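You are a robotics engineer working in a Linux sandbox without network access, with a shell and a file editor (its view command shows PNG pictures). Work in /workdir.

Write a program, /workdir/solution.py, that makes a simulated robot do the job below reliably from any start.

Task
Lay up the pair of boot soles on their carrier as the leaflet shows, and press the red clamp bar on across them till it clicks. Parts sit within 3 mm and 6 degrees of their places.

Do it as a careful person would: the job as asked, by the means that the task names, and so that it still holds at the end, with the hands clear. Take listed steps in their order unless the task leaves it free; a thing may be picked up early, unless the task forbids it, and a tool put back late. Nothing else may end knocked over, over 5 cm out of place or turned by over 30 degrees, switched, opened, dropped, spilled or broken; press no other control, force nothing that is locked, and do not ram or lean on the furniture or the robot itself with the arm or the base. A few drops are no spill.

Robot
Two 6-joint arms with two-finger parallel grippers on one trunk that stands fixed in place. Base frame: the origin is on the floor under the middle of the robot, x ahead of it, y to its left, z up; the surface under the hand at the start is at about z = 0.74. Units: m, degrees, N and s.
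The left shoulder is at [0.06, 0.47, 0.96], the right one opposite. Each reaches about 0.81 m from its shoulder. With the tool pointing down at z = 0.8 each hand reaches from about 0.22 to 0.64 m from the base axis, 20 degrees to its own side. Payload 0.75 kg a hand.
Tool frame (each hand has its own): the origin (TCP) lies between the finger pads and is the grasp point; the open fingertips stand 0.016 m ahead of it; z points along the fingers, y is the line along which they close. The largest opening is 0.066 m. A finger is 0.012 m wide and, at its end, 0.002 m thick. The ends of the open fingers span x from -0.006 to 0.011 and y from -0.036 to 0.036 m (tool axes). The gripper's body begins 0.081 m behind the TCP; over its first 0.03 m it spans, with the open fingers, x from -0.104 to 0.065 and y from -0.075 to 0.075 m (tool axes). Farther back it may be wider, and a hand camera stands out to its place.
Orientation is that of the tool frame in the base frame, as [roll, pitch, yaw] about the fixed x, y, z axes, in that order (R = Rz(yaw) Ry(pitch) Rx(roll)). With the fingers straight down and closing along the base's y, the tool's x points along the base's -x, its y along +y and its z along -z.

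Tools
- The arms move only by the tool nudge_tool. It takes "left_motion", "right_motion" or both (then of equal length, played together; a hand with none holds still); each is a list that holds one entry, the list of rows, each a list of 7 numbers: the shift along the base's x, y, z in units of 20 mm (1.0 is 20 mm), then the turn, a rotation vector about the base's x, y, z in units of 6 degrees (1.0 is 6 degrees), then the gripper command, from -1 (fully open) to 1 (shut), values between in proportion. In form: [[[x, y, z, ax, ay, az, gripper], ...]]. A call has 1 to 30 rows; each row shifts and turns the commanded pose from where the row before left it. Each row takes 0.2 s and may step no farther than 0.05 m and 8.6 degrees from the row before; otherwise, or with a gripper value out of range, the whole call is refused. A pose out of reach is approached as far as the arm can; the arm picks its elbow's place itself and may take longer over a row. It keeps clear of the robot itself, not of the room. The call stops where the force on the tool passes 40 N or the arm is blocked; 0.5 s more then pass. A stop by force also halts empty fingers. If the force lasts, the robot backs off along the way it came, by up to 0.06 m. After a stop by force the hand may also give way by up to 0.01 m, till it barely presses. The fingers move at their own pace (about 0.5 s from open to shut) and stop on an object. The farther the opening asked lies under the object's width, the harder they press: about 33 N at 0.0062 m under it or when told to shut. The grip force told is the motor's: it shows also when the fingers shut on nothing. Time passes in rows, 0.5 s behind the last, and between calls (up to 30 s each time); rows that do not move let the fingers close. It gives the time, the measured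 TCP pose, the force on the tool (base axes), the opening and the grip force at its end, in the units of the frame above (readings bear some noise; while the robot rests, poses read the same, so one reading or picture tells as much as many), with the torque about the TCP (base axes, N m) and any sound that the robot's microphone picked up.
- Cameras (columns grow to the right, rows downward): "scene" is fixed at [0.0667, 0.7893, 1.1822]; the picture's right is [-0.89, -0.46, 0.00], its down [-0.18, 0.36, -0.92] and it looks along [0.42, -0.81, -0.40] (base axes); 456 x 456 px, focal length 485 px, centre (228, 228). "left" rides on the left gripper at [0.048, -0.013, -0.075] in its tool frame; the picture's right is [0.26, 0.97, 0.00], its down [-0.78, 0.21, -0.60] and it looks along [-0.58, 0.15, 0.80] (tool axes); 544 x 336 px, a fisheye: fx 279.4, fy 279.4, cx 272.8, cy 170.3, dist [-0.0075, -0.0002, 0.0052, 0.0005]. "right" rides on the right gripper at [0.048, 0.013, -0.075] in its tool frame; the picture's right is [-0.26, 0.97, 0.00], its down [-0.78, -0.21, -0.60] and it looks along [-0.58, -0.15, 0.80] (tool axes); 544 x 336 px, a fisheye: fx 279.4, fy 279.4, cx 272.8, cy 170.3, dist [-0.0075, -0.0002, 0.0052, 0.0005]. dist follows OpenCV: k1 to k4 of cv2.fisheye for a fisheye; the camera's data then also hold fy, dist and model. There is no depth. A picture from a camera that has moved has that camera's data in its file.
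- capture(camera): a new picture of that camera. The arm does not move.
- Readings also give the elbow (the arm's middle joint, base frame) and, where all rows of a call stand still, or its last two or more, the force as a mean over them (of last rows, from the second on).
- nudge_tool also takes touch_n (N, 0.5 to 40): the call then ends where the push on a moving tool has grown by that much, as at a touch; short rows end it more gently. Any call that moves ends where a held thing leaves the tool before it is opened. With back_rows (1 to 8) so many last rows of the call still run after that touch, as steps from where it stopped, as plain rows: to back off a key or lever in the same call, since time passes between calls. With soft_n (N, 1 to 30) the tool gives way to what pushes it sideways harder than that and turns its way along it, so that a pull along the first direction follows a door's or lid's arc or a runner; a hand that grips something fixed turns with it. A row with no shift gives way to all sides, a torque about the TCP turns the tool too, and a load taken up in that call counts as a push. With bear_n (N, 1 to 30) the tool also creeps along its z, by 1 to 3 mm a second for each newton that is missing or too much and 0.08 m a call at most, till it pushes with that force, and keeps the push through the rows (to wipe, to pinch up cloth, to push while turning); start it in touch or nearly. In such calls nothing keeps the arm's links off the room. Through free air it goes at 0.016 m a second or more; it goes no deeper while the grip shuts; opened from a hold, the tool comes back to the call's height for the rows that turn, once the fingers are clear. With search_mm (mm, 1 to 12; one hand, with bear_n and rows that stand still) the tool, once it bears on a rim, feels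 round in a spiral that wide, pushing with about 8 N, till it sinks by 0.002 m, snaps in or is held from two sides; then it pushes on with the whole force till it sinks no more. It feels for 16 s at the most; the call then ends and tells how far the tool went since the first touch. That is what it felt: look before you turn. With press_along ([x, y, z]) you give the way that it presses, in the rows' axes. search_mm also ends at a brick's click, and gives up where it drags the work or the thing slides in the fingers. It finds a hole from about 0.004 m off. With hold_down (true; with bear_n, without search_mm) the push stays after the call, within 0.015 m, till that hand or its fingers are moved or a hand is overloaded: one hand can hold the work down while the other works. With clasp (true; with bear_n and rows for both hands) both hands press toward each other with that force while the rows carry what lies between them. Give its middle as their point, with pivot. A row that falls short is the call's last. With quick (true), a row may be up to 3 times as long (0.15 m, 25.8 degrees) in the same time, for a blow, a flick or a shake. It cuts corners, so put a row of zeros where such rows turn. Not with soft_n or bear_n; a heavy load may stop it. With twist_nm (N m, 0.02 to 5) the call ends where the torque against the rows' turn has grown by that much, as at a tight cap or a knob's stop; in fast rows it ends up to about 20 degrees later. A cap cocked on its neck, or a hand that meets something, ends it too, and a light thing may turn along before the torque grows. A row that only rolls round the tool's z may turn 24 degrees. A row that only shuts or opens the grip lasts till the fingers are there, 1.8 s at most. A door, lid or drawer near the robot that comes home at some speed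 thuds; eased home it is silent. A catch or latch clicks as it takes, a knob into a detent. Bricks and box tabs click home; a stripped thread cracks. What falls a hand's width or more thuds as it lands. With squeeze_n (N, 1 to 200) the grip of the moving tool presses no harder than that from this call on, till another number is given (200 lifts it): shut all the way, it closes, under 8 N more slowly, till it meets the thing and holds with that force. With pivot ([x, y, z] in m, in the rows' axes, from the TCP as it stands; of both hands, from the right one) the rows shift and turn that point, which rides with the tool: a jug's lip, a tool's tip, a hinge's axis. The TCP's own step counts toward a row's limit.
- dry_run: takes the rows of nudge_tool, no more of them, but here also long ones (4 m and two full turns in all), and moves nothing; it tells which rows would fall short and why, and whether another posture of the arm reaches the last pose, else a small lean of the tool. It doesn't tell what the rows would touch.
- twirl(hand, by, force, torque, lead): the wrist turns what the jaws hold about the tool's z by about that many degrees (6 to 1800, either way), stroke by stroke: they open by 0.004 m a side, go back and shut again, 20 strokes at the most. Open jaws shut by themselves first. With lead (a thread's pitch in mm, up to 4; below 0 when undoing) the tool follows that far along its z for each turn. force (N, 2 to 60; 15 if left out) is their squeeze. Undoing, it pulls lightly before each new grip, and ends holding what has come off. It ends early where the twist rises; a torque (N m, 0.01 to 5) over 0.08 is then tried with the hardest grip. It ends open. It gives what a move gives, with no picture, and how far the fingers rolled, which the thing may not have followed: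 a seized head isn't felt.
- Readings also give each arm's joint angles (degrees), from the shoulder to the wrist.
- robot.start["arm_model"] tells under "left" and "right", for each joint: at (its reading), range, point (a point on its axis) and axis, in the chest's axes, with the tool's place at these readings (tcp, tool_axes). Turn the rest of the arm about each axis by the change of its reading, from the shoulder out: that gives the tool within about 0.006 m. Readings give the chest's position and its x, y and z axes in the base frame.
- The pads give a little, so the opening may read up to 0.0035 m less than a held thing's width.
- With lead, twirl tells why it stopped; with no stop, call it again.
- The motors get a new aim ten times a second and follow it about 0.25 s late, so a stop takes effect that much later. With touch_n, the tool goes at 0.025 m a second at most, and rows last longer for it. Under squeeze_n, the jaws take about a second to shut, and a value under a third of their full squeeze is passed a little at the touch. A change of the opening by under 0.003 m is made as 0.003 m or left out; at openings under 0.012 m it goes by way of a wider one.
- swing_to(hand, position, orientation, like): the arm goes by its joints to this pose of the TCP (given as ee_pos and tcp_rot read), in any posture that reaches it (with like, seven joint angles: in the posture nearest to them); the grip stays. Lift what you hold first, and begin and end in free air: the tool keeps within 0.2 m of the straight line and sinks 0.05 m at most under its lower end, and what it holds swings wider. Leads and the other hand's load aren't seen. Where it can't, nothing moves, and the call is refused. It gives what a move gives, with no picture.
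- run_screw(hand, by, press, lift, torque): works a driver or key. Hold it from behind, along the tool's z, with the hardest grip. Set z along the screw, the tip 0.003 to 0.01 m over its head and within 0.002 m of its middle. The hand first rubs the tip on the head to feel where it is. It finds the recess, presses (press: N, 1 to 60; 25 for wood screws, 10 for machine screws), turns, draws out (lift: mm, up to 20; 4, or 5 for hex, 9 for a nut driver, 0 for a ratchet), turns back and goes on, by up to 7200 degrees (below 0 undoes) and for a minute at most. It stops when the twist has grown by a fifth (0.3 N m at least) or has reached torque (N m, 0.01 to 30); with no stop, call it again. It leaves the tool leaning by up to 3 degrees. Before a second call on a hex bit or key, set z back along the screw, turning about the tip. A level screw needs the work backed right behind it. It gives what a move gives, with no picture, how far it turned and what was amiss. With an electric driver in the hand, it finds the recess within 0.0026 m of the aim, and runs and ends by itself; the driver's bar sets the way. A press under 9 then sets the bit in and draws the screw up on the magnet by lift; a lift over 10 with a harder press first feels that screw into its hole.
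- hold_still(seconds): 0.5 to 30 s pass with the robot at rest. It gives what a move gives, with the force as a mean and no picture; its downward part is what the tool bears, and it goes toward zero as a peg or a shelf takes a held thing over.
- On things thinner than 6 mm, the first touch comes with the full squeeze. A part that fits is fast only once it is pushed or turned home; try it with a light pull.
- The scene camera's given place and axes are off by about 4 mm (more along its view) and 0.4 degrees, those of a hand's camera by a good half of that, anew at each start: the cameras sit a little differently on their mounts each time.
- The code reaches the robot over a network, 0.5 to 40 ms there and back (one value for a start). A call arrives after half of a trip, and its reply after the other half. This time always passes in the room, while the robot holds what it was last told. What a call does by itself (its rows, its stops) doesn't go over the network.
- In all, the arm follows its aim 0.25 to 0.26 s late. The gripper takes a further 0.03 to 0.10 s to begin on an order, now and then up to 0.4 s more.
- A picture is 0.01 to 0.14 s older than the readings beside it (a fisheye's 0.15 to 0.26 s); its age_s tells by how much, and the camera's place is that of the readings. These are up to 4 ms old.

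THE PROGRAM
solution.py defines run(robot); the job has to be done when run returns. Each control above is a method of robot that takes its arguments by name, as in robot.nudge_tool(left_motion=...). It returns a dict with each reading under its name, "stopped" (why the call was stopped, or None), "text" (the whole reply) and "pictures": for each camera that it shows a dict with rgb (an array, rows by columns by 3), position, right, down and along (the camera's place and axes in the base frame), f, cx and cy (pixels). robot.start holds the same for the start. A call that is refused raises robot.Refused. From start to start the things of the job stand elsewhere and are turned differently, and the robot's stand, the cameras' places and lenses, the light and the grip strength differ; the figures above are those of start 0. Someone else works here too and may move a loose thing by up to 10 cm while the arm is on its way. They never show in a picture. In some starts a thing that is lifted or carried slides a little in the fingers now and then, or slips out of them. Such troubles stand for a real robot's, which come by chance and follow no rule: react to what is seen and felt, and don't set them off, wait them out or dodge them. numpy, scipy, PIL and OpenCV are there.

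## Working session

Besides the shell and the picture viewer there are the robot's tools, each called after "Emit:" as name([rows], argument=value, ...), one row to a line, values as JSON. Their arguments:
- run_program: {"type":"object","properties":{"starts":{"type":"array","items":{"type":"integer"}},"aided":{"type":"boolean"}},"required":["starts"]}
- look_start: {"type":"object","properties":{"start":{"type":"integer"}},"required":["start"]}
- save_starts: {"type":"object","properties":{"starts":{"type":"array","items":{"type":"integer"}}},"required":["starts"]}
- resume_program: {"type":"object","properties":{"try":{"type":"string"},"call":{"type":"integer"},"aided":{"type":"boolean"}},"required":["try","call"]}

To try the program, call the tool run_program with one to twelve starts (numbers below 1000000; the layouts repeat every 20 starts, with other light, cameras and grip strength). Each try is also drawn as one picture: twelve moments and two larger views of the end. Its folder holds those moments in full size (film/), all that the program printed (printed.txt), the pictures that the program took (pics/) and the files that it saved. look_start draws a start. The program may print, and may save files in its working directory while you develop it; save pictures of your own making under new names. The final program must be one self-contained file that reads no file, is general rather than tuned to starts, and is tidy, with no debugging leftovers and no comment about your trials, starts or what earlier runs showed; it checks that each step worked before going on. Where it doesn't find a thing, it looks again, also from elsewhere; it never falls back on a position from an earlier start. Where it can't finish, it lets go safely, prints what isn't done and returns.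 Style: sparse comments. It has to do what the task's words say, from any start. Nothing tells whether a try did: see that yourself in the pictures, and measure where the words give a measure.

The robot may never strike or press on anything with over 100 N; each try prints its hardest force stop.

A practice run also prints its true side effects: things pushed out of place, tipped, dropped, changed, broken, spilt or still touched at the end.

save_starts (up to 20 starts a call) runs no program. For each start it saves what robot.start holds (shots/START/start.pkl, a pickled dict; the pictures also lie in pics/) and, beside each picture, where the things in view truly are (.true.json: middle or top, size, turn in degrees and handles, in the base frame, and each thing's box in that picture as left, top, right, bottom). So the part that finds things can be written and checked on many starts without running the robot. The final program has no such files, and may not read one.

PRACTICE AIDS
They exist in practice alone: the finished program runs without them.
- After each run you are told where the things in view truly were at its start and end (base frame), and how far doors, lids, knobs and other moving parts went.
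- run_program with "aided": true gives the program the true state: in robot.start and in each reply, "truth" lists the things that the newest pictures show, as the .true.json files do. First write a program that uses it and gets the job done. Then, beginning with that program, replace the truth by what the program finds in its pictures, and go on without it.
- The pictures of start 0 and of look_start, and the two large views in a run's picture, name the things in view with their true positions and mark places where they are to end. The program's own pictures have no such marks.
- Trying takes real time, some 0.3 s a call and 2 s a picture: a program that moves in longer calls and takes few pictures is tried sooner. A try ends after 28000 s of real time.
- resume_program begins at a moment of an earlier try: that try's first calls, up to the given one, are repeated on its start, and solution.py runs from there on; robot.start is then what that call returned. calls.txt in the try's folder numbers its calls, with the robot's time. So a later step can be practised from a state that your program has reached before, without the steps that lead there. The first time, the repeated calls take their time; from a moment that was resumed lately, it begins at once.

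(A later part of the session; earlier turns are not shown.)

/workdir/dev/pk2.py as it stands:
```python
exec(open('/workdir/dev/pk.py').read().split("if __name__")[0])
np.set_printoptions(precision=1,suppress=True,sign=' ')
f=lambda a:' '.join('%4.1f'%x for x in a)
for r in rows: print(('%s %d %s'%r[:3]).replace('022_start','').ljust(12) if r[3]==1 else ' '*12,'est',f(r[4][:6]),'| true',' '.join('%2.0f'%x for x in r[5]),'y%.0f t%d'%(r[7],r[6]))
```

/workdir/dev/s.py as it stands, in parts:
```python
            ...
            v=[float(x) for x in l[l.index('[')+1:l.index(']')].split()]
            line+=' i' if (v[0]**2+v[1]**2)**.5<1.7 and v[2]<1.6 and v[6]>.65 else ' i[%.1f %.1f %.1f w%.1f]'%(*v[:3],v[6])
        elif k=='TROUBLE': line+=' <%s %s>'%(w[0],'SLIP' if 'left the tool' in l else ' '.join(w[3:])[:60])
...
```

Emit:
run_program(starts=[60,63,65,67,68,74,77,79,81,84,86,98], aided=true)

```text
start 60: the program ran to its end; ended at 1308 s after 630 calls; force stops 0; side effects: none; picture: runs/024_start60/film.png
truly, at the start (base frame, m): sole carrier middle [0.488, 0.0, 0.769], turned -90.0 degrees; heel counter middle [0.35, 0.213, 0.775], turned 71.0 degrees; toe guard middle [0.613, 0.208, 0.766], turned -90.0 degrees; heel cushion middle [0.442, 0.195, 0.754], turned -113.0 degrees; nylon shank middle [0.478, 0.278, 0.754], turned -90.0 degrees; forefoot pad middle [0.533, 0.2, 0.754], turned -90.0 degrees; left insole middle [0.48, -0.389, 0.763], turned -87.0 degrees; heel counter middle [0.334, -0.235, 0.775], turned -85.0 degrees; toe guard middle [0.617, -0.225, 0.766], turned -69.0 degrees; heel cushion middle [0.438, -0.242, 0.754], turned 78.0 degrees; nylon shank middle [0.392, -0.327, 0.754], turned -104.0 degrees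; forefoot pad middle [0.515, -0.208, 0.754], turned -87.0 degrees; right insole middle [0.487, 0.379, 0.763], turned -90.0 degrees; clamp bar middle [0.485, -0.462, 0.756], turned -177.0 degrees; sole parts board middle [0.477, -0.32, 0.75], turned -87.0 degrees; sole parts board middle [0.488, 0.29, 0.75], turned -90.0 degrees
truly, at the end (base frame, m): sole carrier middle [0.489, -0.002, 0.769], turned -90.0 degrees; heel counter middle [0.372, 0.073, 0.798], turned -90.0 degrees; toe guard middle [0.606, 0.056, 0.789], turned -97.0 degrees; left insole middle [0.489, 0.063, 0.784], turned -90.0 degrees; heel counter middle [0.371, -0.076, 0.798], turned -89.0 degrees; toe guard middle [0.605, -0.062, 0.789], turned -84.0 degrees; right insole middle [0.489, -0.067, 0.784], turned -91.0 degrees; clamp bar middle [0.489, -0.002, 0.794], turned 90.0 degrees; sole parts board middle [0.477, -0.32, 0.75], turned -87.0 degrees; sole parts board middle [0.488, 0.29, 0.75], turned -90.0 degrees; orange t-shirt middle [0.507, -0.697, 0.784], its own corners (two of the hem, then the upper outer ends) [[0.601, -0.689, 0.744], [0.496, -0.717, 0.742], [0.587, -0.568, 0.752], [0.576, -0.757, 0.741]], the middle of its top edge [0.396, -0.665, 0.744], 12% lying open
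Both soles are laid up and the clamp bar has clicked.

start 63: the program ran to its end; ended at 1200 s after 557 calls; force stops 0; side effects: none; picture: runs/024_start63/film.png
truly, at the start (base frame, m): sole carrier middle [0.488, 0.1, 0.769], turned -90.0 degrees; heel counter middle [0.342, 0.3, 0.775], turned -149.0 degrees; toe guard middle [0.632, 0.324, 0.766], turned -73.0 degrees; heel cushion middle [0.449, 0.28, 0.754], turned 79.0 degrees; nylon shank middle [0.494, 0.377, 0.754], turned 117.0 degrees; forefoot pad middle [0.533, 0.3, 0.754], turned -90.0 degrees; left insole middle [0.488, -0.279, 0.763], turned -90.0 degrees; heel counter middle [0.377, -0.15, 0.775], turned -178.0 degrees; toe guard middle [0.613, -0.108, 0.766], turned -90.0 degrees; heel cushion middle [0.43, -0.077, 0.754], turned -42.0 degrees; nylon shank middle [0.652, -0.22, 0.754], turned 172.0 degrees; forefoot pad middle [0.533, -0.1, 0.754], turned -90.0 degrees; right insole middle [0.487, 0.479, 0.763], turned -90.0 degrees; clamp bar middle [0.5, -0.363, 0.756], turned -1.0 degrees; sole parts board middle [0.488, -0.21, 0.75], turned -90.0 degrees; sole parts board middle [0.488, 0.39, 0.75], turned -90.0 degrees
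truly, at the end (base frame, m): sole carrier middle [0.488, 0.1, 0.769], turned -90.0 degrees; heel counter middle [0.37, 0.174, 0.798], turned -90.0 degrees; toe guard middle [0.605, 0.159, 0.789], turned -96.0 degrees; left insole middle [0.488, 0.165, 0.784], turned -90.0 degrees; heel counter middle [0.371, 0.026, 0.798], turned -90.0 degrees; toe guard middle [0.605, 0.041, 0.789], turned -83.0 degrees; right insole middle [0.488, 0.035, 0.784], turned -90.0 degrees; clamp bar middle [0.488, 0.1, 0.794], turned 90.0 degrees; sole parts board middle [0.488, 0.39, 0.75], turned -90.0 degrees; orange t-shirt middle [0.506, -0.597, 0.784], its own corners (two of the hem, then the upper outer ends) [[0.601, -0.589, 0.744], [0.496, -0.617, 0.742], [0.587, -0.468, 0.752], [0.575, -0.657, 0.741]], the middle of its top edge [0.396, -0.565, 0.744], 12% lying open; sole parts board middle [0.488, -0.21, 0.75], turned -90.0 degrees
Both soles are laid up and the clamp bar has clicked.

start 65: the program ran to its end; ended at 1438 s after 674 calls; force stops 0; side effects: none; picture: runs/024_start65/film.png
truly, at the start (base frame, m): sole carrier middle [0.488, 0.05, 0.769], turned -90.0 degrees; heel counter middle [0.357, 0.295, 0.775], turned 6.0 degrees; toe guard middle [0.613, 0.258, 0.766], turned -90.0 degrees; heel cushion middle [0.458, 0.245, 0.754], turned -90.0 degrees; nylon shank middle [0.478, 0.328, 0.754], turned -90.0 degrees; forefoot pad middle [0.533, 0.25, 0.754], turned -90.0 degrees; left insole middle [0.488, -0.329, 0.763], turned -90.0 degrees; heel counter middle [0.324, -0.173, 0.774], turned 18.0 degrees; toe guard middle [0.661, -0.16, 0.764], turned -100.0 degrees; heel cushion middle [0.428, -0.14, 0.754], turned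 110.0 degrees; nylon shank middle [0.436, -0.239, 0.754], turned -122.0 degrees; forefoot pad middle [0.533, -0.15, 0.754], turned -90.0 degrees; right insole middle [0.487, 0.429, 0.763], turned -90.0 degrees; clamp bar middle [0.488, -0.402, 0.756], turned -180.0 degrees; sole parts board middle [0.488, 0.34, 0.75], turned -90.0 degrees; sole parts board middle [0.488, -0.26, 0.75], turned -90.0 degrees
truly, at the end (base frame, m): sole carrier middle [0.48, 0.039, 0.769], turned -94.0 degrees; heel counter middle [0.368, 0.12, 0.798], turned -94.0 degrees; toe guard middle [0.6, 0.089, 0.789], turned -100.0 degrees; left insole middle [0.483, 0.104, 0.784], turned -94.0 degrees; heel counter middle [0.358, -0.027, 0.798], turned -94.0 degrees; toe guard middle [0.593, -0.028, 0.789], turned -88.0 degrees; right insole middle [0.474, -0.026, 0.784], turned -94.0 degrees; clamp bar middle [0.48, 0.039, 0.794], turned 86.0 degrees; sole parts board middle [0.488, 0.34, 0.75], turned -90.0 degrees; sole parts board middle [0.488, -0.265, 0.75], turned -91.0 degrees; orange t-shirt middle [0.507, -0.647, 0.784], its own corners (two of the hem, then the upper outer ends) [[0.601, -0.639, 0.744], [0.496, -0.667, 0.742], [0.587, -0.518, 0.752], [0.575, -0.707, 0.741]], the middle of its top edge [0.396, -0.615, 0.744], 12% lying open
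Both soles are laid up and the clamp bar has clicked.

start 67: the program ran to its end; ended at 1085 s after 496 calls; force stops 0; side effects: none; picture: runs/024_start67/film.png
truly, at the start (base frame, m): sole carrier middle [0.438, 0.0, 0.769], turned -90.0 degrees; heel counter middle [0.318, 0.205, 0.775], turned -90.0 degrees; toe guard middle [0.563, 0.208, 0.766], turned -90.0 degrees; heel cushion middle [0.408, 0.195, 0.754], turned -90.0 degrees; nylon shank middle [0.471, 0.276, 0.754], turned 84.0 degrees; forefoot pad middle [0.483, 0.2, 0.754], turned -90.0 degrees; left insole middle [0.438, -0.379, 0.763], turned -90.0 degrees; heel counter middle [0.324, -0.237, 0.775], turned -78.0 degrees; toe guard middle [0.616, -0.232, 0.764], turned 47.0 degrees; heel cushion middle [0.408, -0.195, 0.754], turned -90.0 degrees; nylon shank middle [0.458, -0.261, 0.754], turned 85.0 degrees; forefoot pad middle [0.483, -0.2, 0.754], turned -90.0 degrees; right insole middle [0.437, 0.379, 0.763], turned -90.0 degrees; clamp bar middle [0.438, -0.452, 0.756], turned -180.0 degrees; sole parts board middle [0.438, -0.31, 0.75], turned -90.0 degrees; sole parts board middle [0.438, 0.29, 0.75], turned -90.0 degrees
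truly, at the end (base frame, m): sole carrier middle [0.445, -0.001, 0.769], turned -91.0 degrees; heel counter middle [0.328, 0.075, 0.798], turned -91.0 degrees; toe guard middle [0.562, 0.056, 0.789], turned -97.0 degrees; left insole middle [0.445, 0.064, 0.784], turned -91.0 degrees; heel counter middle [0.326, -0.073, 0.798], turned -91.0 degrees; toe guard middle [0.56, -0.062, 0.789], turned -84.0 degrees; right insole middle [0.443, -0.067, 0.784], turned -91.0 degrees; clamp bar middle [0.445, -0.001, 0.794], turned 89.0 degrees; sole parts board middle [0.438, -0.31, 0.75], turned -90.0 degrees; sole parts board middle [0.438, 0.29, 0.75], turned -90.0 degrees; orange t-shirt middle [0.457, -0.697, 0.784], its own corners (two of the hem, then the upper outer ends) [[0.551, -0.689, 0.744], [0.446, -0.717, 0.742], [0.537, -0.568, 0.752], [0.526, -0.757, 0.741]], the middle of its top edge [0.346, -0.665, 0.744], 12% lying open; polishing cloth middle [0.72, 0.388, 0.761], its own corners [[0.674, 0.345, 0.745], [0.721, 0.298, 0.745], [0.779, 0.433, 0.745], [0.659, 0.402, 0.752]], 22% lying open; edge fence middle [0.543, 0.752, 0.769], turned -180.0 degrees; rag tray middle [0.723, 0.365, 0.757], turned -90.0 degrees
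Both soles are laid up and the clamp bar has clicked.

start 68: the program ran to its end; ended at 1162 s after 543 calls; force stops 0; side effects: none; picture: runs/024_start68/film.png
truly, at the start (base frame, m): sole carrier middle [0.538, 0.0, 0.769], turned -90.0 degrees; heel counter middle [0.405, 0.237, 0.775], turned -18.0 degrees; toe guard middle [0.671, 0.214, 0.766], turned -90.0 degrees; heel cushion middle [0.514, 0.182, 0.754], turned -94.0 degrees; nylon shank middle [0.55, 0.27, 0.754], turned 105.0 degrees; forefoot pad middle [0.591, 0.206, 0.754], turned -90.0 degrees; left insole middle [0.581, -0.403, 0.763], turned -84.0 degrees; heel counter middle [0.443, -0.243, 0.775], turned -84.0 degrees; toe guard middle [0.687, -0.219, 0.766], turned -84.0 degrees; heel cushion middle [0.543, -0.21, 0.754], turned 23.0 degrees; nylon shank middle [0.482, -0.335, 0.754], turned 46.0 degrees; forefoot pad middle [0.606, -0.22, 0.754], turned -84.0 degrees; right insole middle [0.545, 0.386, 0.763], turned -90.0 degrees; clamp bar middle [0.589, -0.476, 0.756], turned -174.0 degrees; sole parts board middle [0.574, -0.334, 0.75], turned -84.0 degrees; sole parts board middle [0.546, 0.296, 0.75], turned -90.0 degrees
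truly, at the end (base frame, m): sole carrier middle [0.499, -0.007, 0.769], turned -92.0 degrees; heel counter middle [0.384, 0.07, 0.798], turned -91.0 degrees; toe guard middle [0.618, 0.047, 0.789], turned -99.0 degrees; left insole middle [0.502, 0.057, 0.784], turned -92.0 degrees; heel counter middle [0.379, -0.078, 0.798], turned -92.0 degrees; toe guard middle [0.614, -0.07, 0.789], turned -85.0 degrees; right insole middle [0.496, -0.073, 0.784], turned -92.0 degrees; clamp bar middle [0.499, -0.007, 0.794], turned 88.0 degrees; sole parts board middle [0.574, -0.334, 0.75], turned -84.0 degrees; sole parts board middle [0.546, 0.296, 0.75], turned -90.0 degrees; orange t-shirt middle [0.556, -0.698, 0.784], its own corners (two of the hem, then the upper outer ends) [[0.65, -0.689, 0.744], [0.546, -0.717, 0.742], [0.637, -0.569, 0.752], [0.625, -0.757, 0.741]], the middle of its top edge [0.446, -0.665, 0.744], 12% lying open
Both soles are laid up and the clamp bar has clicked.

start 74: the program ran to its end; ended at 1264 s after 585 calls; force stops 0; side effects: none; picture: runs/024_start74/film.png
truly, at the start (base frame, m): sole carrier middle [0.488, -0.1, 0.769], turned -90.0 degrees; heel counter middle [0.326, 0.162, 0.775], turned 117.0 degrees; toe guard middle [0.636, 0.115, 0.766], turned -94.0 degrees; heel cushion middle [0.458, 0.095, 0.754], turned -90.0 degrees; nylon shank middle [0.491, 0.174, 0.754], turned 120.0 degrees; forefoot pad middle [0.533, 0.1, 0.754], turned -90.0 degrees; left insole middle [0.5, -0.498, 0.763], turned -85.0 degrees; heel counter middle [0.367, -0.334, 0.775], turned -85.0 degrees; toe guard middle [0.612, -0.317, 0.766], turned -85.0 degrees; heel cushion middle [0.437, -0.311, 0.754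], turned -175.0 degrees; nylon shank middle [0.508, -0.39, 0.754], turned 114.0 degrees; forefoot pad middle [0.531, -0.316, 0.754], turned -85.0 degrees; right insole middle [0.487, 0.279, 0.763], turned -90.0 degrees; clamp bar middle [0.507, -0.571, 0.756], turned -175.0 degrees; sole parts board middle [0.488, 0.19, 0.75], turned -90.0 degrees; sole parts board middle [0.495, -0.429, 0.75], turned -85.0 degrees
truly, at the end (base frame, m): sole carrier middle [0.502, -0.097, 0.769], turned -90.0 degrees; heel counter middle [0.384, -0.024, 0.798], turned -90.0 degrees; toe guard middle [0.619, -0.038, 0.789], turned -96.0 degrees; left insole middle [0.5, -0.032, 0.784], turned -90.0 degrees; heel counter middle [0.385, -0.171, 0.798], turned -89.0 degrees; toe guard middle [0.619, -0.154, 0.789], turned -83.0 degrees; right insole middle [0.501, -0.161, 0.784], turned -90.0 degrees; clamp bar middle [0.502, -0.097, 0.794], turned 90.0 degrees; sole parts board middle [0.495, -0.429, 0.75], turned -85.0 degrees; sole parts board middle [0.488, 0.19, 0.75], turned -90.0 degrees; edge fence middle [0.593, 0.652, 0.769], turned -180.0 degrees
Both soles are laid up and the clamp bar has clicked.

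start 77: the program ran to its end; ended at 1533 s after 711 calls; force stops 0; side effects: none; picture: runs/024_start77/film.png
truly, at the start (base frame, m): sole carrier middle [0.588, -0.05, 0.769], turned -90.0 degrees; heel counter middle [0.472, 0.206, 0.775], turned 63.0 degrees; toe guard middle [0.713, 0.158, 0.766], turned -90.0 degrees; heel cushion middle [0.558, 0.145, 0.754], turned -90.0 degrees; nylon shank middle [0.609, 0.241, 0.754], turned -166.0 degrees; forefoot pad middle [0.633, 0.15, 0.754], turned -90.0 degrees; left insole middle [0.604, -0.44, 0.763], turned -90.0 degrees; heel counter middle [0.483, -0.25, 0.775], turned -3.0 degrees; toe guard middle [0.747, -0.297, 0.766], turned -103.0 degrees; heel cushion middle [0.576, -0.255, 0.754], turned -90.0 degrees; nylon shank middle [0.535, -0.345, 0.754], turned -110.0 degrees; forefoot pad middle [0.651, -0.261, 0.754], turned -90.0 degrees; right insole middle [0.587, 0.329, 0.763], turned -90.0 degrees; clamp bar middle [0.604, -0.513, 0.756], turned 180.0 degrees; edge fence middle [0.693, 0.702, 0.769], turned -180.0 degrees; sole parts board middle [0.605, -0.371, 0.75], turned -90.0 degrees
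truly, at the end (base frame, m): sole carrier middle [0.545, -0.047, 0.769], turned -85.0 degrees; heel counter middle [0.422, 0.017, 0.798], turned -86.0 degrees; toe guard middle [0.656, 0.022, 0.789], turned -90.0 degrees; left insole middle [0.539, 0.018, 0.784], turned -85.0 degrees; heel counter middle [0.434, -0.131, 0.798], turned -84.0 degrees; toe guard middle [0.667, -0.095, 0.789], turned -79.0 degrees; right insole middle [0.551, -0.111, 0.784], turned -85.0 degrees; clamp bar middle [0.545, -0.047, 0.794], turned -85.0 degrees; sole parts board middle [0.605, -0.371, 0.75], turned -90.0 degrees; sole parts board middle [0.588, 0.241, 0.75], turned -90.0 degrees
Both soles are laid up and the clamp bar has clicked.

start 79: the program ran to its end; ended at 1475 s after 629 calls; force stops 0; side effects: none; picture: runs/024_start79/film.png
truly, at the start (base frame, m): sole carrier middle [0.488, -0.05, 0.769], turned -90.0 degrees; heel counter middle [0.349, 0.226, 0.775], turned 96.0 degrees; toe guard middle [0.613, 0.158, 0.766], turned -90.0 degrees; heel cushion middle [0.389, 0.129, 0.754], turned 142.0 degrees; nylon shank middle [0.525, 0.214, 0.754], turned 75.0 degrees; forefoot pad middle [0.533, 0.15, 0.754], turned -90.0 degrees; left insole middle [0.487, -0.429, 0.763], turned -90.0 degrees; heel counter middle [0.325, -0.285, 0.775], turned 108.0 degrees; toe guard middle [0.661, -0.292, 0.763], turned -5.0 degrees; heel cushion middle [0.454, -0.269, 0.754], turned -169.0 degrees; nylon shank middle [0.44, -0.348, 0.754], turned -106.0 degrees; forefoot pad middle [0.533, -0.25, 0.754], turned -90.0 degrees; right insole middle [0.487, 0.329, 0.763], turned -90.0 degrees; clamp bar middle [0.421, -0.528, 0.754], turned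 170.0 degrees; sole parts board middle [0.488, -0.36, 0.75], turned -90.0 degrees; sole parts board middle [0.488, 0.24, 0.75], turned -90.0 degrees
truly, at the end (base frame, m): sole carrier middle [0.473, -0.037, 0.769], turned -86.0 degrees; heel counter middle [0.351, 0.029, 0.798], turned -86.0 degrees; toe guard middle [0.586, 0.029, 0.789], turned -93.0 degrees; left insole middle [0.467, 0.028, 0.784], turned -86.0 degrees; heel counter middle [0.36, -0.119, 0.798], turned -87.0 degrees; toe guard middle [0.593, -0.089, 0.789], turned -79.0 degrees; right insole middle [0.476, -0.103, 0.784], turned -87.0 degrees; clamp bar middle [0.418, -0.542, 0.747], turned 176.0 degrees; sole parts board middle [0.488, -0.36, 0.75], turned -90.0 degrees; sole parts board middle [0.487, 0.245, 0.75], turned -89.0 degrees; orange t-shirt middle [0.506, -0.748, 0.784], its own corners (two of the hem, then the upper outer ends) [[0.6, -0.739, 0.744], [0.496, -0.767, 0.742], [0.587, -0.619, 0.752], [0.575, -0.807, 0.741]], the middle of its top edge [0.396, -0.715, 0.744], 12% lying open; edge fence middle [0.593, 0.702, 0.769], turned -180.0 degrees
Stopped: there is no way to take the clamp bar.
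Not done: lay the clamp bar, press the clamp bar on

start 81: the program ran to its end; ended at 1921 s after 929 calls; force stops 0; side effects: none; picture: runs/024_start81/film.png
truly, at the start (base frame, m): sole carrier middle [0.538, -0.05, 0.769], turned -90.0 degrees; heel counter middle [0.396, 0.161, 0.775], turned 35.0 degrees; toe guard middle [0.69, 0.163, 0.765], turned 176.0 degrees; heel cushion middle [0.498, 0.131, 0.754], turned -25.0 degrees; nylon shank middle [0.56, 0.228, 0.754], turned -94.0 degrees; forefoot pad middle [0.583, 0.15, 0.754], turned -90.0 degrees; left insole middle [0.537, -0.429, 0.763], turned -90.0 degrees; heel counter middle [0.43, -0.272, 0.775], turned 78.0 degrees; toe guard middle [0.714, -0.285, 0.764], turned -98.0 degrees; heel cushion middle [0.532, -0.279, 0.754], turned 85.0 degrees; nylon shank middle [0.528, -0.328, 0.754], turned -90.0 degrees; forefoot pad middle [0.619, -0.246, 0.754], turned -176.0 degrees; right insole middle [0.537, 0.329, 0.763], turned -90.0 degrees; clamp bar middle [0.573, -0.514, 0.756], turned -178.0 degrees; sole parts board middle [0.538, 0.24, 0.75], turned -90.0 degrees; sole parts board middle [0.538, -0.36, 0.75], turned -90.0 degrees
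truly, at the end (base frame, m): sole carrier middle [0.51, -0.06, 0.769], turned -90.0 degrees; heel counter middle [0.392, 0.014, 0.798], turned -90.0 degrees; toe guard middle [0.627, -0.002, 0.789], turned -97.0 degrees; left insole middle [0.509, 0.005, 0.784], turned -90.0 degrees; heel counter middle [0.393, -0.134, 0.798], turned -89.0 degrees; toe guard middle [0.627, -0.118, 0.789], turned -82.0 degrees; right insole middle [0.51, -0.125, 0.784], turned -90.0 degrees; clamp bar middle [0.51, -0.06, 0.794], turned 90.0 degrees; sole parts board middle [0.538, -0.36, 0.75], turned -90.0 degrees; sole parts board middle [0.538, 0.24, 0.75], turned -90.0 degrees; orange t-shirt middle [0.556, -0.748, 0.784], its own corners (two of the hem, then the upper outer ends) [[0.65, -0.739, 0.744], [0.546, -0.767, 0.742], [0.637, -0.619, 0.752], [0.625, -0.807, 0.741]], the middle of its top edge [0.446, -0.715, 0.744], 12% lying open
Both soles are laid up and the clamp bar has clicked.

start 84: the program ran to its end; ended at 1300 s after 614 calls; force stops 0; side effects: none; picture: runs/024_start84/film.png
truly, at the start (base frame, m): sole carrier middle [0.488, -0.05, 0.769], turned -90.0 degrees; heel counter middle [0.33, 0.181, 0.773], turned -173.0 degrees; toe guard middle [0.613, 0.158, 0.766], turned -90.0 degrees; heel cushion middle [0.458, 0.145, 0.754], turned -90.0 degrees; nylon shank middle [0.478, 0.228, 0.754], turned -90.0 degrees; forefoot pad middle [0.533, 0.15, 0.754], turned -90.0 degrees; left insole middle [0.5, -0.44, 0.763], turned -93.0 degrees; heel counter middle [0.352, -0.256, 0.775], turned 33.0 degrees; toe guard middle [0.661, -0.245, 0.765], turned 177.0 degrees; heel cushion middle [0.479, -0.255, 0.754],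 turned -93.0 degrees; nylon shank middle [0.534, -0.386, 0.754], turned -93.0 degrees; forefoot pad middle [0.554, -0.263, 0.754], turned -93.0 degrees; right insole middle [0.487, 0.329, 0.763], turned -90.0 degrees; clamp bar middle [0.497, -0.513, 0.756], turned 177.0 degrees; sole parts board middle [0.488, 0.24, 0.75], turned -90.0 degrees; sole parts board middle [0.504, -0.371, 0.75], turned -93.0 degrees
truly, at the end (base frame, m): sole carrier middle [0.489, -0.046, 0.769], turned -89.0 degrees; heel counter middle [0.37, 0.027, 0.798], turned -89.0 degrees; toe guard middle [0.605, 0.014, 0.789], turned -97.0 degrees; left insole middle [0.487, 0.019, 0.784], turned -89.0 degrees; heel counter middle [0.372, -0.121, 0.798], turned -90.0 degrees; toe guard middle [0.606, -0.104, 0.789], turned -84.0 degrees; right insole middle [0.488, -0.111, 0.784], turned -89.0 degrees; clamp bar middle [0.489, -0.046, 0.794], turned 91.0 degrees; sole parts board middle [0.504, -0.371, 0.75], turned -93.0 degrees; sole parts board middle [0.488, 0.239, 0.75], turned -90.0 degrees; orange t-shirt middle [0.506, -0.748, 0.784], its own corners (two of the hem, then the upper outer ends) [[0.6, -0.739, 0.744], [0.496, -0.767, 0.742], [0.587, -0.619, 0.752], [0.575, -0.807, 0.741]], the middle of its top edge [0.396, -0.715, 0.744], 12% lying open; edge fence middle [0.593, 0.702, 0.769], turned -180.0 degrees
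Both soles are laid up and the clamp bar has clicked.

start 86: the program ran to its end; ended at 2979 s after 1350 calls; force stops 1, the hardest at 43 N; side effects: none; picture: runs/024_start86/film.png
truly, at the start (base frame, m): sole carrier middle [0.538, 0.05, 0.769], turned -90.0 degrees; heel counter middle [0.413, 0.271, 0.775], turned 76.0 degrees; toe guard middle [0.663, 0.258, 0.766], turned -90.0 degrees; heel cushion middle [0.508, 0.245, 0.754], turned -90.0 degrees; nylon shank middle [0.528, 0.328, 0.754], turned -90.0 degrees; forefoot pad middle [0.583, 0.25, 0.754], turned -90.0 degrees; left insole middle [0.548, -0.336, 0.763], turned -89.0 degrees; heel counter middle [0.411, -0.162, 0.775], turned -167.0 degrees; toe guard middle [0.693, -0.175, 0.766], turned 117.0 degrees; heel cushion middle [0.525, -0.192, 0.754], turned -54.0 degrees; nylon shank middle [0.442, -0.275, 0.754], turned 86.0 degrees; forefoot pad middle [0.59, -0.156, 0.754], turned -89.0 degrees; right insole middle [0.537, 0.429, 0.763], turned -90.0 degrees; clamp bar middle [0.55, -0.409, 0.756], turned -179.0 degrees; sole parts board middle [0.538, 0.34, 0.75], turned -90.0 degrees
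truly, at the end (base frame, m): sole carrier middle [0.511, 0.036, 0.769], turned -90.0 degrees; heel counter middle [0.394, 0.11, 0.798], turned -91.0 degrees; toe guard middle [0.628, 0.093, 0.789], turned -97.0 degrees; left insole middle [0.51, 0.1, 0.784], turned -90.0 degrees; heel counter middle [0.393, -0.038, 0.798], turned -91.0 degrees; toe guard middle [0.628, -0.024, 0.789], turned -83.0 degrees; right insole middle [0.511, -0.03, 0.784], turned -90.0 degrees; clamp bar middle [0.511, 0.036, 0.794], turned -90.0 degrees; sole parts board middle [0.538, 0.34, 0.75], turned -90.0 degrees; sole parts board middle [0.547, -0.267, 0.75], turned -89.0 degrees; orange t-shirt middle [0.556, -0.648, 0.784], its own corners (two of the hem, then the upper outer ends) [[0.65, -0.639, 0.744], [0.546, -0.667, 0.742], [0.637, -0.519, 0.752], [0.625, -0.707, 0.741]], the middle of its top edge [0.446, -0.615, 0.744], 12% lying open
Both soles are laid up and the clamp bar has clicked.

start 98: the program ran to its end; ended at 1614 s after 773 calls; force stops 0; side effects: none; picture: runs/024_start98/film.png
truly, at the start (base frame, m): sole carrier middle [0.538, 0.05, 0.769], turned -90.0 degrees; heel counter middle [0.418, 0.255, 0.775], turned -90.0 degrees; toe guard middle [0.663, 0.258, 0.766], turned -90.0 degrees; heel cushion middle [0.513, 0.237, 0.754], turned 44.0 degrees; nylon shank middle [0.528, 0.328, 0.754], turned -90.0 degrees; forefoot pad middle [0.583, 0.25, 0.754], turned -90.0 degrees; left insole middle [0.576, -0.354, 0.763], turned -90.0 degrees; heel counter middle [0.414, -0.172, 0.773], turned 11.0 degrees; toe guard middle [0.703, -0.184, 0.766], turned -90.0 degrees; heel cushion middle [0.547, -0.17, 0.754], turned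 -90.0 degrees; nylon shank middle [0.522, -0.268, 0.754], turned 131.0 degrees; forefoot pad middle [0.622, -0.175, 0.754], turned -90.0 degrees; right insole middle [0.537, 0.429, 0.763], turned -90.0 degrees; clamp bar middle [0.577, -0.427, 0.756], turned 180.0 degrees; sole parts board middle [0.538, 0.34, 0.75], turned -90.0 degrees; sole parts board middle [0.577, -0.285, 0.75], turned -90.0 degrees
truly, at the end (base frame, m): sole carrier middle [0.509, 0.055, 0.769], turned -89.0 degrees; heel counter middle [0.39, 0.127, 0.798], turned -88.0 degrees; toe guard middle [0.625, 0.117, 0.789], turned -95.0 degrees; left insole middle [0.507, 0.121, 0.784], turned -89.0 degrees; heel counter middle [0.394, -0.021, 0.798], turned -89.0 degrees; toe guard middle [0.627, -0.002, 0.789], turned -83.0 degrees; right insole middle [0.51, -0.01, 0.784], turned -89.0 degrees; clamp bar middle [0.509, 0.055, 0.794], turned 91.0 degrees; sole parts board middle [0.538, 0.34, 0.75], turned -90.0 degrees; sole parts board middle [0.577, -0.285, 0.75], turned -90.0 degrees; orange t-shirt middle [0.556, -0.648, 0.784], its own corners (two of the hem, then the upper outer ends) [[0.65, -0.639, 0.744], [0.546, -0.667, 0.742], [0.637, -0.519, 0.752], [0.625, -0.707, 0.741]], the middle of its top edge [0.446, -0.615, 0.744], 12% lying open
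Both soles are laid up and the clamp bar has clicked.
```

```bash
cd /workdir; cp -r src dev/src_024; cat /tmp/st.log; ls /tmp/cache_022*; python3 dev/fin.py '024*'; sed -i "s/line+=' i' if (v\[0\]\*\*2+v\[1\]\*\*2)\*\*.5<1.7 and v\[2\]<1.6 and v\[6\]>.65 else/line+='.' if (v[0]**2+v[1]**2)**.5<2.3 and v[2]<(4 if cur[-4:] in('sole',' bar') else 1.9) and v[6]>.6 else/" dev/s.py; python3 dev/s.py '024*'
```

```text
diverged at 41 nudge_tool capture
diverged at 41 nudge_tool capture
diverged at 39 nudge_tool capture
diverged at 41 nudge_tool capture
diverged at 41 nudge_tool capture
diverged at 41 nudge_tool capture
diverged at 41 nudge_tool capture
diverged at 38 capture nudge_tool
/tmp/cache_022_start61.pkl
/tmp/cache_022_start62.pkl
/tmp/cache_022_start64.pkl
/tmp/cache_022_start66.pkl
/tmp/cache_022_start70.pkl
/tmp/cache_022_start71.pkl
/tmp/cache_022_start75.pkl
/tmp/cache_022_start78.pkl
024_start60 
024_start63 
024_start65 
024_start67 
024_start68 lins(1.8 -0.9 0.0 y0 t0 @541)
024_start74 rgua(0.0 2.0 0.0 y0 t0 @584)
024_start77 
024_start79  bar MISSING
024_start81 
024_start84 
024_start86 lgua(0.0 -2.0 0.0 y-0 t0 @1349)
024_start98 
== 024_start60
36 lehecu l10 p4. | 88 rihecu r10 <98 the fingers missed the right heel cushion> r10 r10 p2. | 140 lesh l15 p1. | 167 rish r10 p1. | 190 lefopa l25 p3. | 247 rifopa r25 p1. | 272 leheco l10 p1. | 293 riheco r10 p6. | 346 letogu l35 p6. | 407 ritogu r35 p4.......... i[3.8 -0.7 -0.3 w0.7]. | 478 lein r-15 p1 l5 p2. | 528 riin l-15 p1 r0 p1 i[3.4 1.7 7.2 w0.8]. i[6.9 1.2 1.2 w0.6].. | 587 clba r25 p1. | 610 reach 15 {617 snap} 25 i[-5.3 -0.0 6.2 w0.8].
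== 024_start63
36 lehecu l10 p1. | 62 rihecu r10 p1. | 89 lesh l15 p1. | 122 rish r35 p3. | 164 lefopa l10 p1. | 192 rifopa r15 p1 r40 p2. | 240 leheco l10 p1. | 263 riheco r10 p4. | 310 letogu l20 p7. | 371 ritogu r40 p1...... i[0.2 -0.4 2.1 w0.8].... i[2.9 -0.4 -1.9 w0.8]. | 420 lein r35(10.1) p1 l0 p3. | 479 riin l-10 p1.. | 517 clba r30 p1. | 541 reach 15 {548 snap} 25.
== 024_start65
36 lehecu l10 p1. | 58 rihecu r10 p1. | 86 lesh l10 p2. | 112 rish r15 p1. | 136 lefopa l20 p1. | 160 rifopa r35 <167 SLIP> r35 r35 <189 SLIP> r35 r35 p1. | 228 leheco l10 p7 i[4.3 0.3 5.9 w0.9] i[4.2 0.3 5.7 w0.9] <304 the left heel counter does not sit in its place> l10 p6. | 359 riheco r10 p7. | 426 letogu l25 p1. | 448 ritogu r35 p3. i[1.3 2.2 -2.7 w0.9]..... i[0.0 -0.6 1.9 w0.8].... i[2.6 -0.8 -1.2 w0.8]. | 516 lein r20 p1 l0 p1. | 565 riin l-20 p1.... | 606 clba r25 p1 i[0.2 -0.8 7.3 w0.7] i[1.1 3.6 10.2 w0.9] <631 the clamp bar does not sit in its place> l10 p2. | 659 reach 15 {664 snap} 25.
== 024_start67
36 lehecu l10 p2. | 73 rihecu r10 p2. | 100 lesh l10 l10 p2. | 146 rish r10 p1. | 174 lefopa l20 p1. | 198 rifopa r20 p1. | 224 leheco l10 p1. | 250 riheco r10 p1. | 270 letogu l25 p2. | 297 ritogu r20 p1 r30 p3........... | 371 lein r-10 p1 l0 p1. | 409 riin l-10 p1 r0 p1... | 461 clba r15 p1. | 482 reach 15 {487 snap} 25.
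== 024_start68
 | 37 reach | 41 post | 48 lehecu l10 p2. | 81 rihecu r10 p2. | 119 lesh l15 p1. | 146 rish r10 p1. | 168 lefopa l30 p1. | 197 rifopa r30 p2. | 236 leheco l10 p1. | 262 riheco r10 p3. | 294 letogu l40 p1. | 316 ritogu r35 p2........... | 359 lein r-25(11.3) p1 l0 p1 l10 p3. | 440 riin l25 p1 r0 p2... | 503 clba r15 p1. | 524 reach 15 25 {530 snap} 30 i[0.6 2.9 -1.7 w0.9].
== 024_start74
36 lehecu l10 p7. | 128 rihecu r10 p2. | 161 lesh l25 p1. | 183 rish r10 p2. | 218 lefopa l20 p1 r30 p2. | 275 rifopa r10 p2. | 310 leheco l10 p1. | 332 riheco r10 p1. | 353 letogu l35 p1 r30 p3. | 417 ritogu r20 p1...... i[1.9 -1.7 -2.5 w0.9] i[3.0 0.6 -3.0 w0.9]..... | 459 lein r-10 p1. | 485 riin l35 p1 r5 p1... | 542 clba r10 p2. | 571 reach 15 {576 snap} 25.
== 024_start77
 | 36 reach | 41 post | 48 lehecu l10 p3. | 87 rihecu r10 p2. | 114 lesh l30 p3. | 164 rish r10 p1. | 185 lefopa l-50(15.8) p2 i[-1.2 1.6 -0.4 w0.2]. | 234 rifopa r30 p7. | 329 leheco l10 p1. | 358 riheco r10 p1. | 388 letogu l40 l45 p1 l40 p5. | 472 ritogu r40 p5...... i[3.0 -0.0 -1.3 w0.9]..... | 555 lein r0 p1 r30 p1. | 593 riin l30(12.9) p1 r20 p1 r0 p1.. | 671 clba r-20 p1. | 694 reach 15 {699 snap} 25 i[-3.0 -0.2 3.6 w0.8].
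== 024_start79
36 lehecu l10 p2. | 72 rihecu r10 p1. | 92 lesh l10 p4. | 150 rish r10 <163 SLIP>. | 178 lefopa l35 p1. | 206 rifopa r25 r20 p2. | 257 leheco l10 p6. | 309 riheco r10 p2. | 341 letogu l35 p2. | 374 ritogu r20 p1 r30 p1........... | 431 lein r-20 p1. | 452 riin l20 p1 r0 p1.... | 511 clba r-5 r15 <523 the fingers missed the clamp bar> r-5 l-50(inf) <550 there is no way to take the clamp bar> l-50(inf) <563 there is no way to take the clamp bar> l-50(inf) <576 there is no way to take the clamp bar> l-50(inf) <589 there is no way to take the clamp bar> l-50(inf) <602 there is no way to take the clamp bar> l-50(inf) <615 there is no way to take the clamp bar> l-50(inf) <628 there is no way to take the clamp bar>
== 024_start81
 | 36 reach | 41 post | 48 lehecu l10 p2. | 85 rihecu r10 p4. | 156 lesh l20 p2. | 204 rish r10 p1. | 227 lefopa l35 p1. | 256 rifopa r25 p1 i[6.0 1.8 4.0 w0.9] i[6.2 1.5 3.6 w0.9] <290 the right forefoot pad does not sit in its place> r25 p2. | 336 leheco l10 p7 i[4.5 -1.0 5.7 w0.9] i[4.5 -1.0 5.7 w0.9] <420 the left heel counter does not sit in its place> r10 p3. | 469 riheco r10 p3. | 507 letogu l35 p1 l40 p7. | 614 ritogu r40 p5 i[-0.6 -6.1 9.6 w0.6] i[0.2 -5.0 7.6 w0.5] <700 the right toe guard does not sit in its place> r30 p4...... i[0.9 -0.4 2.8 w0.9] i[1.1 0.3 3.8 w0.8] i[1.4 -0.1 2.7 w0.8].... | 769 lehecu l-50(inf). <780 there is no way to take the left heel cushion> | 782 lein r-20 p2. | 815 riin l40 p1 r5 <846 the fingers missed the right insole> r-5 p2.. | 890 clba r15 p1. | 915 reach 15 {920 snap} 25.
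== 024_start84
36 lehecu l10 p3. | 90 rihecu r10 p2. | 121 lesh l15 p5. | 183 rish r10(26.9) p2. | 224 lefopa l35 <238 the fingers missed the left forefoot pad> l35 l35 p1. | 274 rifopa r20 p2. | 314 leheco l10 p2. | 342 riheco r10 p6. | 398 letogu l40 p1. | 422 ritogu r35 p3...... i[0.6 -0.1 2.4 w0.8]..... | 483 lein r-20 p1. | 512 riin l30 p1 r0 p1... | 568 clba r15 p2. | 600 reach 15 {605 snap} 25.
== 024_start86
 | 36 reach <39 the carrier is not seen where it was> | 41 lehecu l10 p2. | 69 rihecu r10 <92 the carrier is not seen where it was> r10 p5. | 177 lesh l15 <199 the carrier is not seen where it was> l10 p1. | 247 rish r10 <263 the carrier is not seen where it was> r20 p1. | 303 lefopa l25 <330 the carrier is not seen where it was> l30 p1. | 370 rifopa r25 <391 the carrier is not seen where it was> r30 p1 r40 p5. | 507 leheco l10 p8 <582 the left heel counter does not go in> l10 p2. | 615 riheco r10 <633 the carrier is not seen where it was> r10 p8 <733 the right heel counter does not go in> r10 p6. | 806 letogu l35 <819 the carrier is not seen where it was> l30 p1. | 860 ritogu r35 p1 r40 <897 the carrier is not seen where it was> r10 p1 r40 p1 r40 p3. i[2.4 -0.6 -3.5 w0.9] i[2.6 1.9 -2.0 w0.9]..... i[-5.6 -1.2 0.8 w0.1] i[-4.9 1.4 0.1 w0.2] i[-4.4 -1.4 0.5 w0.2] i[-4.2 -10.1 -0.8 w0.6] i[-1.7 -3.1 -4.0 w0.2] i[-5.7 -9.6 1.4 w0.5] i[-2.2 -2.6 0.5 w0.2] i[2.1 2.8 0.3 w0.1] i[1.4 -2.5 -1.1 w0.1] i[-0.6 -3.2 -2.8 w0.3] i[0.4 -2.0 -0.7 w0.4] i[0.0 -2.0 -0.2 w0.2] i[-5.3 -4.5 -2.1 w0.4] i[-8.3 -6.0 2.2 w0.3] i[-6.8 -2.6 -1.0 w0.2] | 1078 lehecu l-50(inf) <1088 there is no way to take the left heel cushion>. i[-1.4 2.3 4.7 w0.8].. i[0.0 0.0 0.0 w0.0].. | 1109 lein r25 p1 l0 l-10 p1. | 1168 riin l0 p1 l30 p1.. i[-2.2 0.3 -2.5 w0.2] i[1.1 0.3 -2.0 w0.1] i[2.9 -2.2 -1.7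 w0.1] | 1250 riheco l-50(inf) <1260 there is no way to take the right heel counter>. | 1265 clba r10 p1 r40 p1. | 1315 reach 15 25 30 None None {1326 stopped in row 2 (left hand): the force on the too} None. <1334 the clamp bar has not clicked> | 1336 reach 15 {1341 snap} 25.
== 024_start98
 | 36 reach | 42 post | 49 lehecu l10 p7. | 117 rihecu r10 p1. | 142 lesh l10 p2. | 173 rish r20 p7. | 275 lefopa l25 p5. | 355 rifopa r40 p2. | 397 leheco l10 p4. | 442 riheco r10 p6. | 498 letogu l30 p1. | 518 ritogu r40 p1 r45 p2........... | 588 lein r25(9.4) p1 l5 p1. | 630 riin l25 <636 SLIP>...... l-25 p1.. | 703 clba r10 p1 r40 p3. | 757 reach 15 {764 snap} 25.
```

```bash
cd /workdir; rm /tmp/cache_022*; ls runs/022_start62 runs/022_start62/pics | head -20; ls runs/022_start62/pics/*.png | wc -l; python3 -c "
import pickle
for r in ['022_start62','024_start86','021_start42']:
    L=pickle.load(open('runs/'+r+'/log.pkl','rb')); import glob; print(sum(l[0]=='capture' for l in L),len(glob.glob('runs/'+r+'/pics/*.png')))"; df -h /workdir /tmp | cat; ls -la --time-style=full-iso runs/024_start*/notes.txt
```

```text
runs/022_start62:
calls.txt
film
film.png
log.pkl
notes.txt
pics
printed.txt
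solution.py

runs/022_start62/pics:
000_left.json
000_left.png
000_right.json
000_right.png
000_scene.json
000_scene.png
006_left.json
006_left.png
009_left.json
164
161 164
374 377
90 93
Filesystem      Size  Used Avail Use% Mounted on
/dev/vda        252G  6.8G   75G   9% /
/dev/vda        252G  6.8G   75G   9% /
-rw-r--r-- 1 agent agent 32001 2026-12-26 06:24:34.322105371 +0000 runs/024_start60/notes.txt
-rw-r--r-- 1 agent agent 27028 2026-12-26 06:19:05.432528071 +0000 runs/024_start63/notes.txt
-rw-r--r-- 1 agent agent 35631 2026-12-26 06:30:45.306917260 +0000 runs/024_start65/notes.txt
-rw-r--r-- 1 agent agent 24511 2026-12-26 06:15:51.385097388 +0000 runs/024_start67/notes.txt
-rw-r--r-- 1 agent agent 26617 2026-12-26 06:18:01.636833631 +0000 runs/024_start68/notes.txt
-rw-r--r-- 1 agent agent 28757 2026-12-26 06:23:02.392510158 +0000 runs/024_start74/notes.txt
-rw-r--r-- 1 agent agent 34264 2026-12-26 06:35:11.232064704 +0000 runs/024_start77/notes.txt
-rw-r--r-- 1 agent agent 30976 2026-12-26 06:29:29.618396834 +0000 runs/024_start79/notes.txt
-rw-r--r-- 1 agent agent 45061 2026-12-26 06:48:55.812419230 +0000 runs/024_start81/notes.txt
-rw-r--r-- 1 agent agent 30325 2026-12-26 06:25:15.350442887 +0000 runs/024_start84/notes.txt
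-rw-r--r-- 1 agent agent 69812 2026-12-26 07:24:50.800718097 +0000 runs/024_start86/notes.txt
-rw-r--r-- 1 agent agent 37920 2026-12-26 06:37:39.474030525 +0000 runs/024_start98/notes.txt
```

```bash
cd /workdir; for k in cushion counter; do python3 dev/pk2.py $k '024_start[67]*' '024_start98' | sed 's/024_start//' | awk 'substr($0,1,1)!=" "{if(n>3)printf "%s",b; b="";n=0}{b=b $0 "\n";n++}END{if(n>3)printf "%s",b}'; done
```

```text
60 54 l10 est  1.2 -0.0 -0.1  1.2  5.1  5.2 | true  1  0  5 y-23 t0
             est  1.1 -0.1 -0.1  1.1  4.9  5.0 | true  1  0  5 y-24 t0
             est  0.9 -1.0  0.1  1.3  4.9  5.0 | true  1 -1  5 y-24 t1
             est  0.2  0.9 -0.0  0.9  0.6  0.7 | true  0  1  1 y-24 t1
74 59 l10 est  1.4 -1.1  0.1  1.8  4.8  4.9 | true  2 -1  5 y-1 t1
             est -0.7  1.9 -0.0  2.0 -1.6 -1.1 | true  0  0  1 y-1 t0
             est -1.6  1.3  0.3  2.1 -1.9 -1.5 | true -1  0  1 y0 t1
             est -0.7  1.9  0.2  2.0 -1.4 -0.9 | true  0  1  1 y0 t2
             est  0.1 -1.1 -0.0  1.1  4.0  4.3 | true  1 -2  6 y0 t3
             est  3.5  0.2  0.2  3.5  7.0  7.2 | true  4  0  7 y1 t3
             est -0.5  1.4  0.0  1.5 -0.9 -0.2 | true  0  0  1 y1 t3
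98 62 l10 est  0.6 -0.6  0.1  0.8  3.5  3.7 | true  0 -1  4 y-45 t0
             est  0.9  0.1  0.1  0.9  3.6  3.7 | true  0 -0  4 y-45 t0
             est  1.6 -0.4  0.2  1.6  5.3  5.5 | true  1 -0  5 y-44 t0
             est  0.3  1.1  0.1  1.2  3.6  3.9 | true  0  1  4 y-44 t0
             est  1.4 -0.8  0.3  1.6  4.7  5.1 | true  1 -1  5 y-44 t0
             est  3.0 -0.3 -0.1  3.0  5.5  5.8 | true  3 -0  6 y-44 t1
             est  0.3  0.8  0.0  0.9  3.5  3.6 | true  0  1  4 y-43 t1
60 306 r10 est -0.6 -0.1  0.2  0.8  4.4  5.5 | true  1  2  6 y0 t1
             est -0.7 -0.3  0.5  1.0  2.8  5.4 | true  2  2  5 y0 t2
             est -0.9  0.3  0.3  1.1  7.3 10.9 | true  2  1  8 y1 t4
             est -1.2 -0.0  0.0  1.2  6.8  7.2 | true  2  0  6 y1 t1
             est -2.4 -1.6 -0.1  2.9  6.9  7.2 | true  3  2  6 y1 t1
             est  0.4 -0.3  0.1  0.5  1.6  2.1 | true  0  1  1 y1 t1
63 282 r10 est  3.1  0.6 -0.5  3.2  2.3  2.4 | true  1 -1  1 y1 t2
             est -1.4 -0.6 -0.5  1.7  7.2  7.7 | true  4  1  7 y0 t1
             est -1.9 -3.3 -0.2  3.7  7.4  9.8 | true  4  3  8 y0 t3
             est  1.9  1.0 -0.0  2.1  2.2  2.7 | true  1 -1  2 y1 t1
65 250 l10 est -1.1 -0.1 -1.2  1.8  5.6  8.1 | true  4  1  8 y1 t3
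             est -1.1  2.2  0.2  2.4  5.4  5.8 | true  5  0  6 y1 t0
             est -1.2 -0.6 -0.0  1.3  6.7 10.8 | true  3  2  8 y1 t3
             est -0.1  2.2 -0.9  2.5  4.7  6.0 | true  4  0  6 y0 t1
             est -2.9  0.2 -0.5  3.2  5.9  8.0 | true  6  1  8 y2 t3
             est -1.0  2.0  0.0  2.2  5.7  6.2 | true  4  0  6 y1 t1
             est -2.2  2.5 -0.1  3.3  5.5  6.1 | true  5  0  6 y1 t0
65 319 l10 est -0.6  0.6  0.1  0.8  6.2  7.3 | true  3 -1  6 y0 t1
             est -1.7  0.8  0.6  2.1  6.3  8.0 | true  3 -1  6 y0 t0
             est -1.5  1.3  0.4  2.1  5.9  8.5 | true  3  0  6 y0 t0
             est -1.5  0.9  0.7  2.0  6.8  7.9 | true  4 -1  7 y0 t1
             est -2.8  0.6  0.6  3.1  6.4  7.7 | true  5 -1  6 y0 t0
             est  1.1 -0.3  0.3  1.1  0.2  1.3 | true  1 -0  0 y0 t0
65 373 r10 est -2.7  0.0  0.6  3.1 -0.7  0.6 | true -1  1  2 y1 t3
             est -3.5  3.1  2.6  5.2 -4.5  1.0 | true -1  1  2 y0 t3
             est -2.0 -1.1  0.2  2.3  4.1  5.5 | true -0  2  9 y-2 t3
             est -2.6  0.8  0.6  3.0  2.8  3.8 | true -0  1  7 y-2 t2
             est -3.5 -1.3  0.3  3.6  4.5  5.3 | true  1  2  9 y-2 t2
             est -2.1 -1.6  0.2  2.6  4.8  6.0 | true -0  3  9 y-2 t2
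             est -1.3  0.5 -0.2  1.4  4.2  5.7 | true -1  2 10 y-4 t0
79 277 l10 est -1.6  2.9 -0.3  3.4  8.7  9.4 | true  2 -3 10 y0 t1
             est -1.6 -0.1  0.5  1.9 -1.0 -0.2 | true  2  0  2 y0 t0
             est -1.5  1.1 -0.1  1.8  4.6  6.0 | true  4 -1  6 y0 t1
             est  0.2  0.5 -0.3  0.6  3.6  4.9 | true  2 -1  6 y1 t1
             est -1.4  0.1  0.1  1.5  4.7  5.2 | true  3  0  6 y0 t0
             est -1.5  0.3 -0.2  1.6  1.1  1.4 | true  1  0  2 y0 t0
98 416 l10 est -1.5 -0.1  0.1  1.5  5.3  5.5 | true  2 -1  6 y0 t0
             est -2.6  0.9  0.0  2.8  5.2  5.7 | true  3 -2  6 y0 t0
             est -1.6 -0.4  0.2  1.7  5.1  5.7 | true  2  0  6 y0 t0
             est  0.5  0.2  0.4  0.5 -0.3 -0.0 | true  0 -1  0 y1 t1
98 460 r10 est -3.1 -2.2  0.0  3.8  8.7  9.0 | true  5  1 10 y0 t1
             est -1.5 -1.2 -0.4  2.0  3.7  6.3 | true  3  1  6 y0 t1
             est -2.0 -2.4 -0.1  3.1  8.6  9.4 | true  4  2 10 y0 t1
             est -0.2 -0.5  0.2  0.7  3.2  4.1 | true  2 -1  4 y0 t0
             est -2.5 -1.3  0.0  2.8  5.2  5.4 | true  4 -0  6 y0 t0
             est  0.2 -0.3 -0.1  0.4  2.2  2.7 | true  1 -1  4 y0 t0
```

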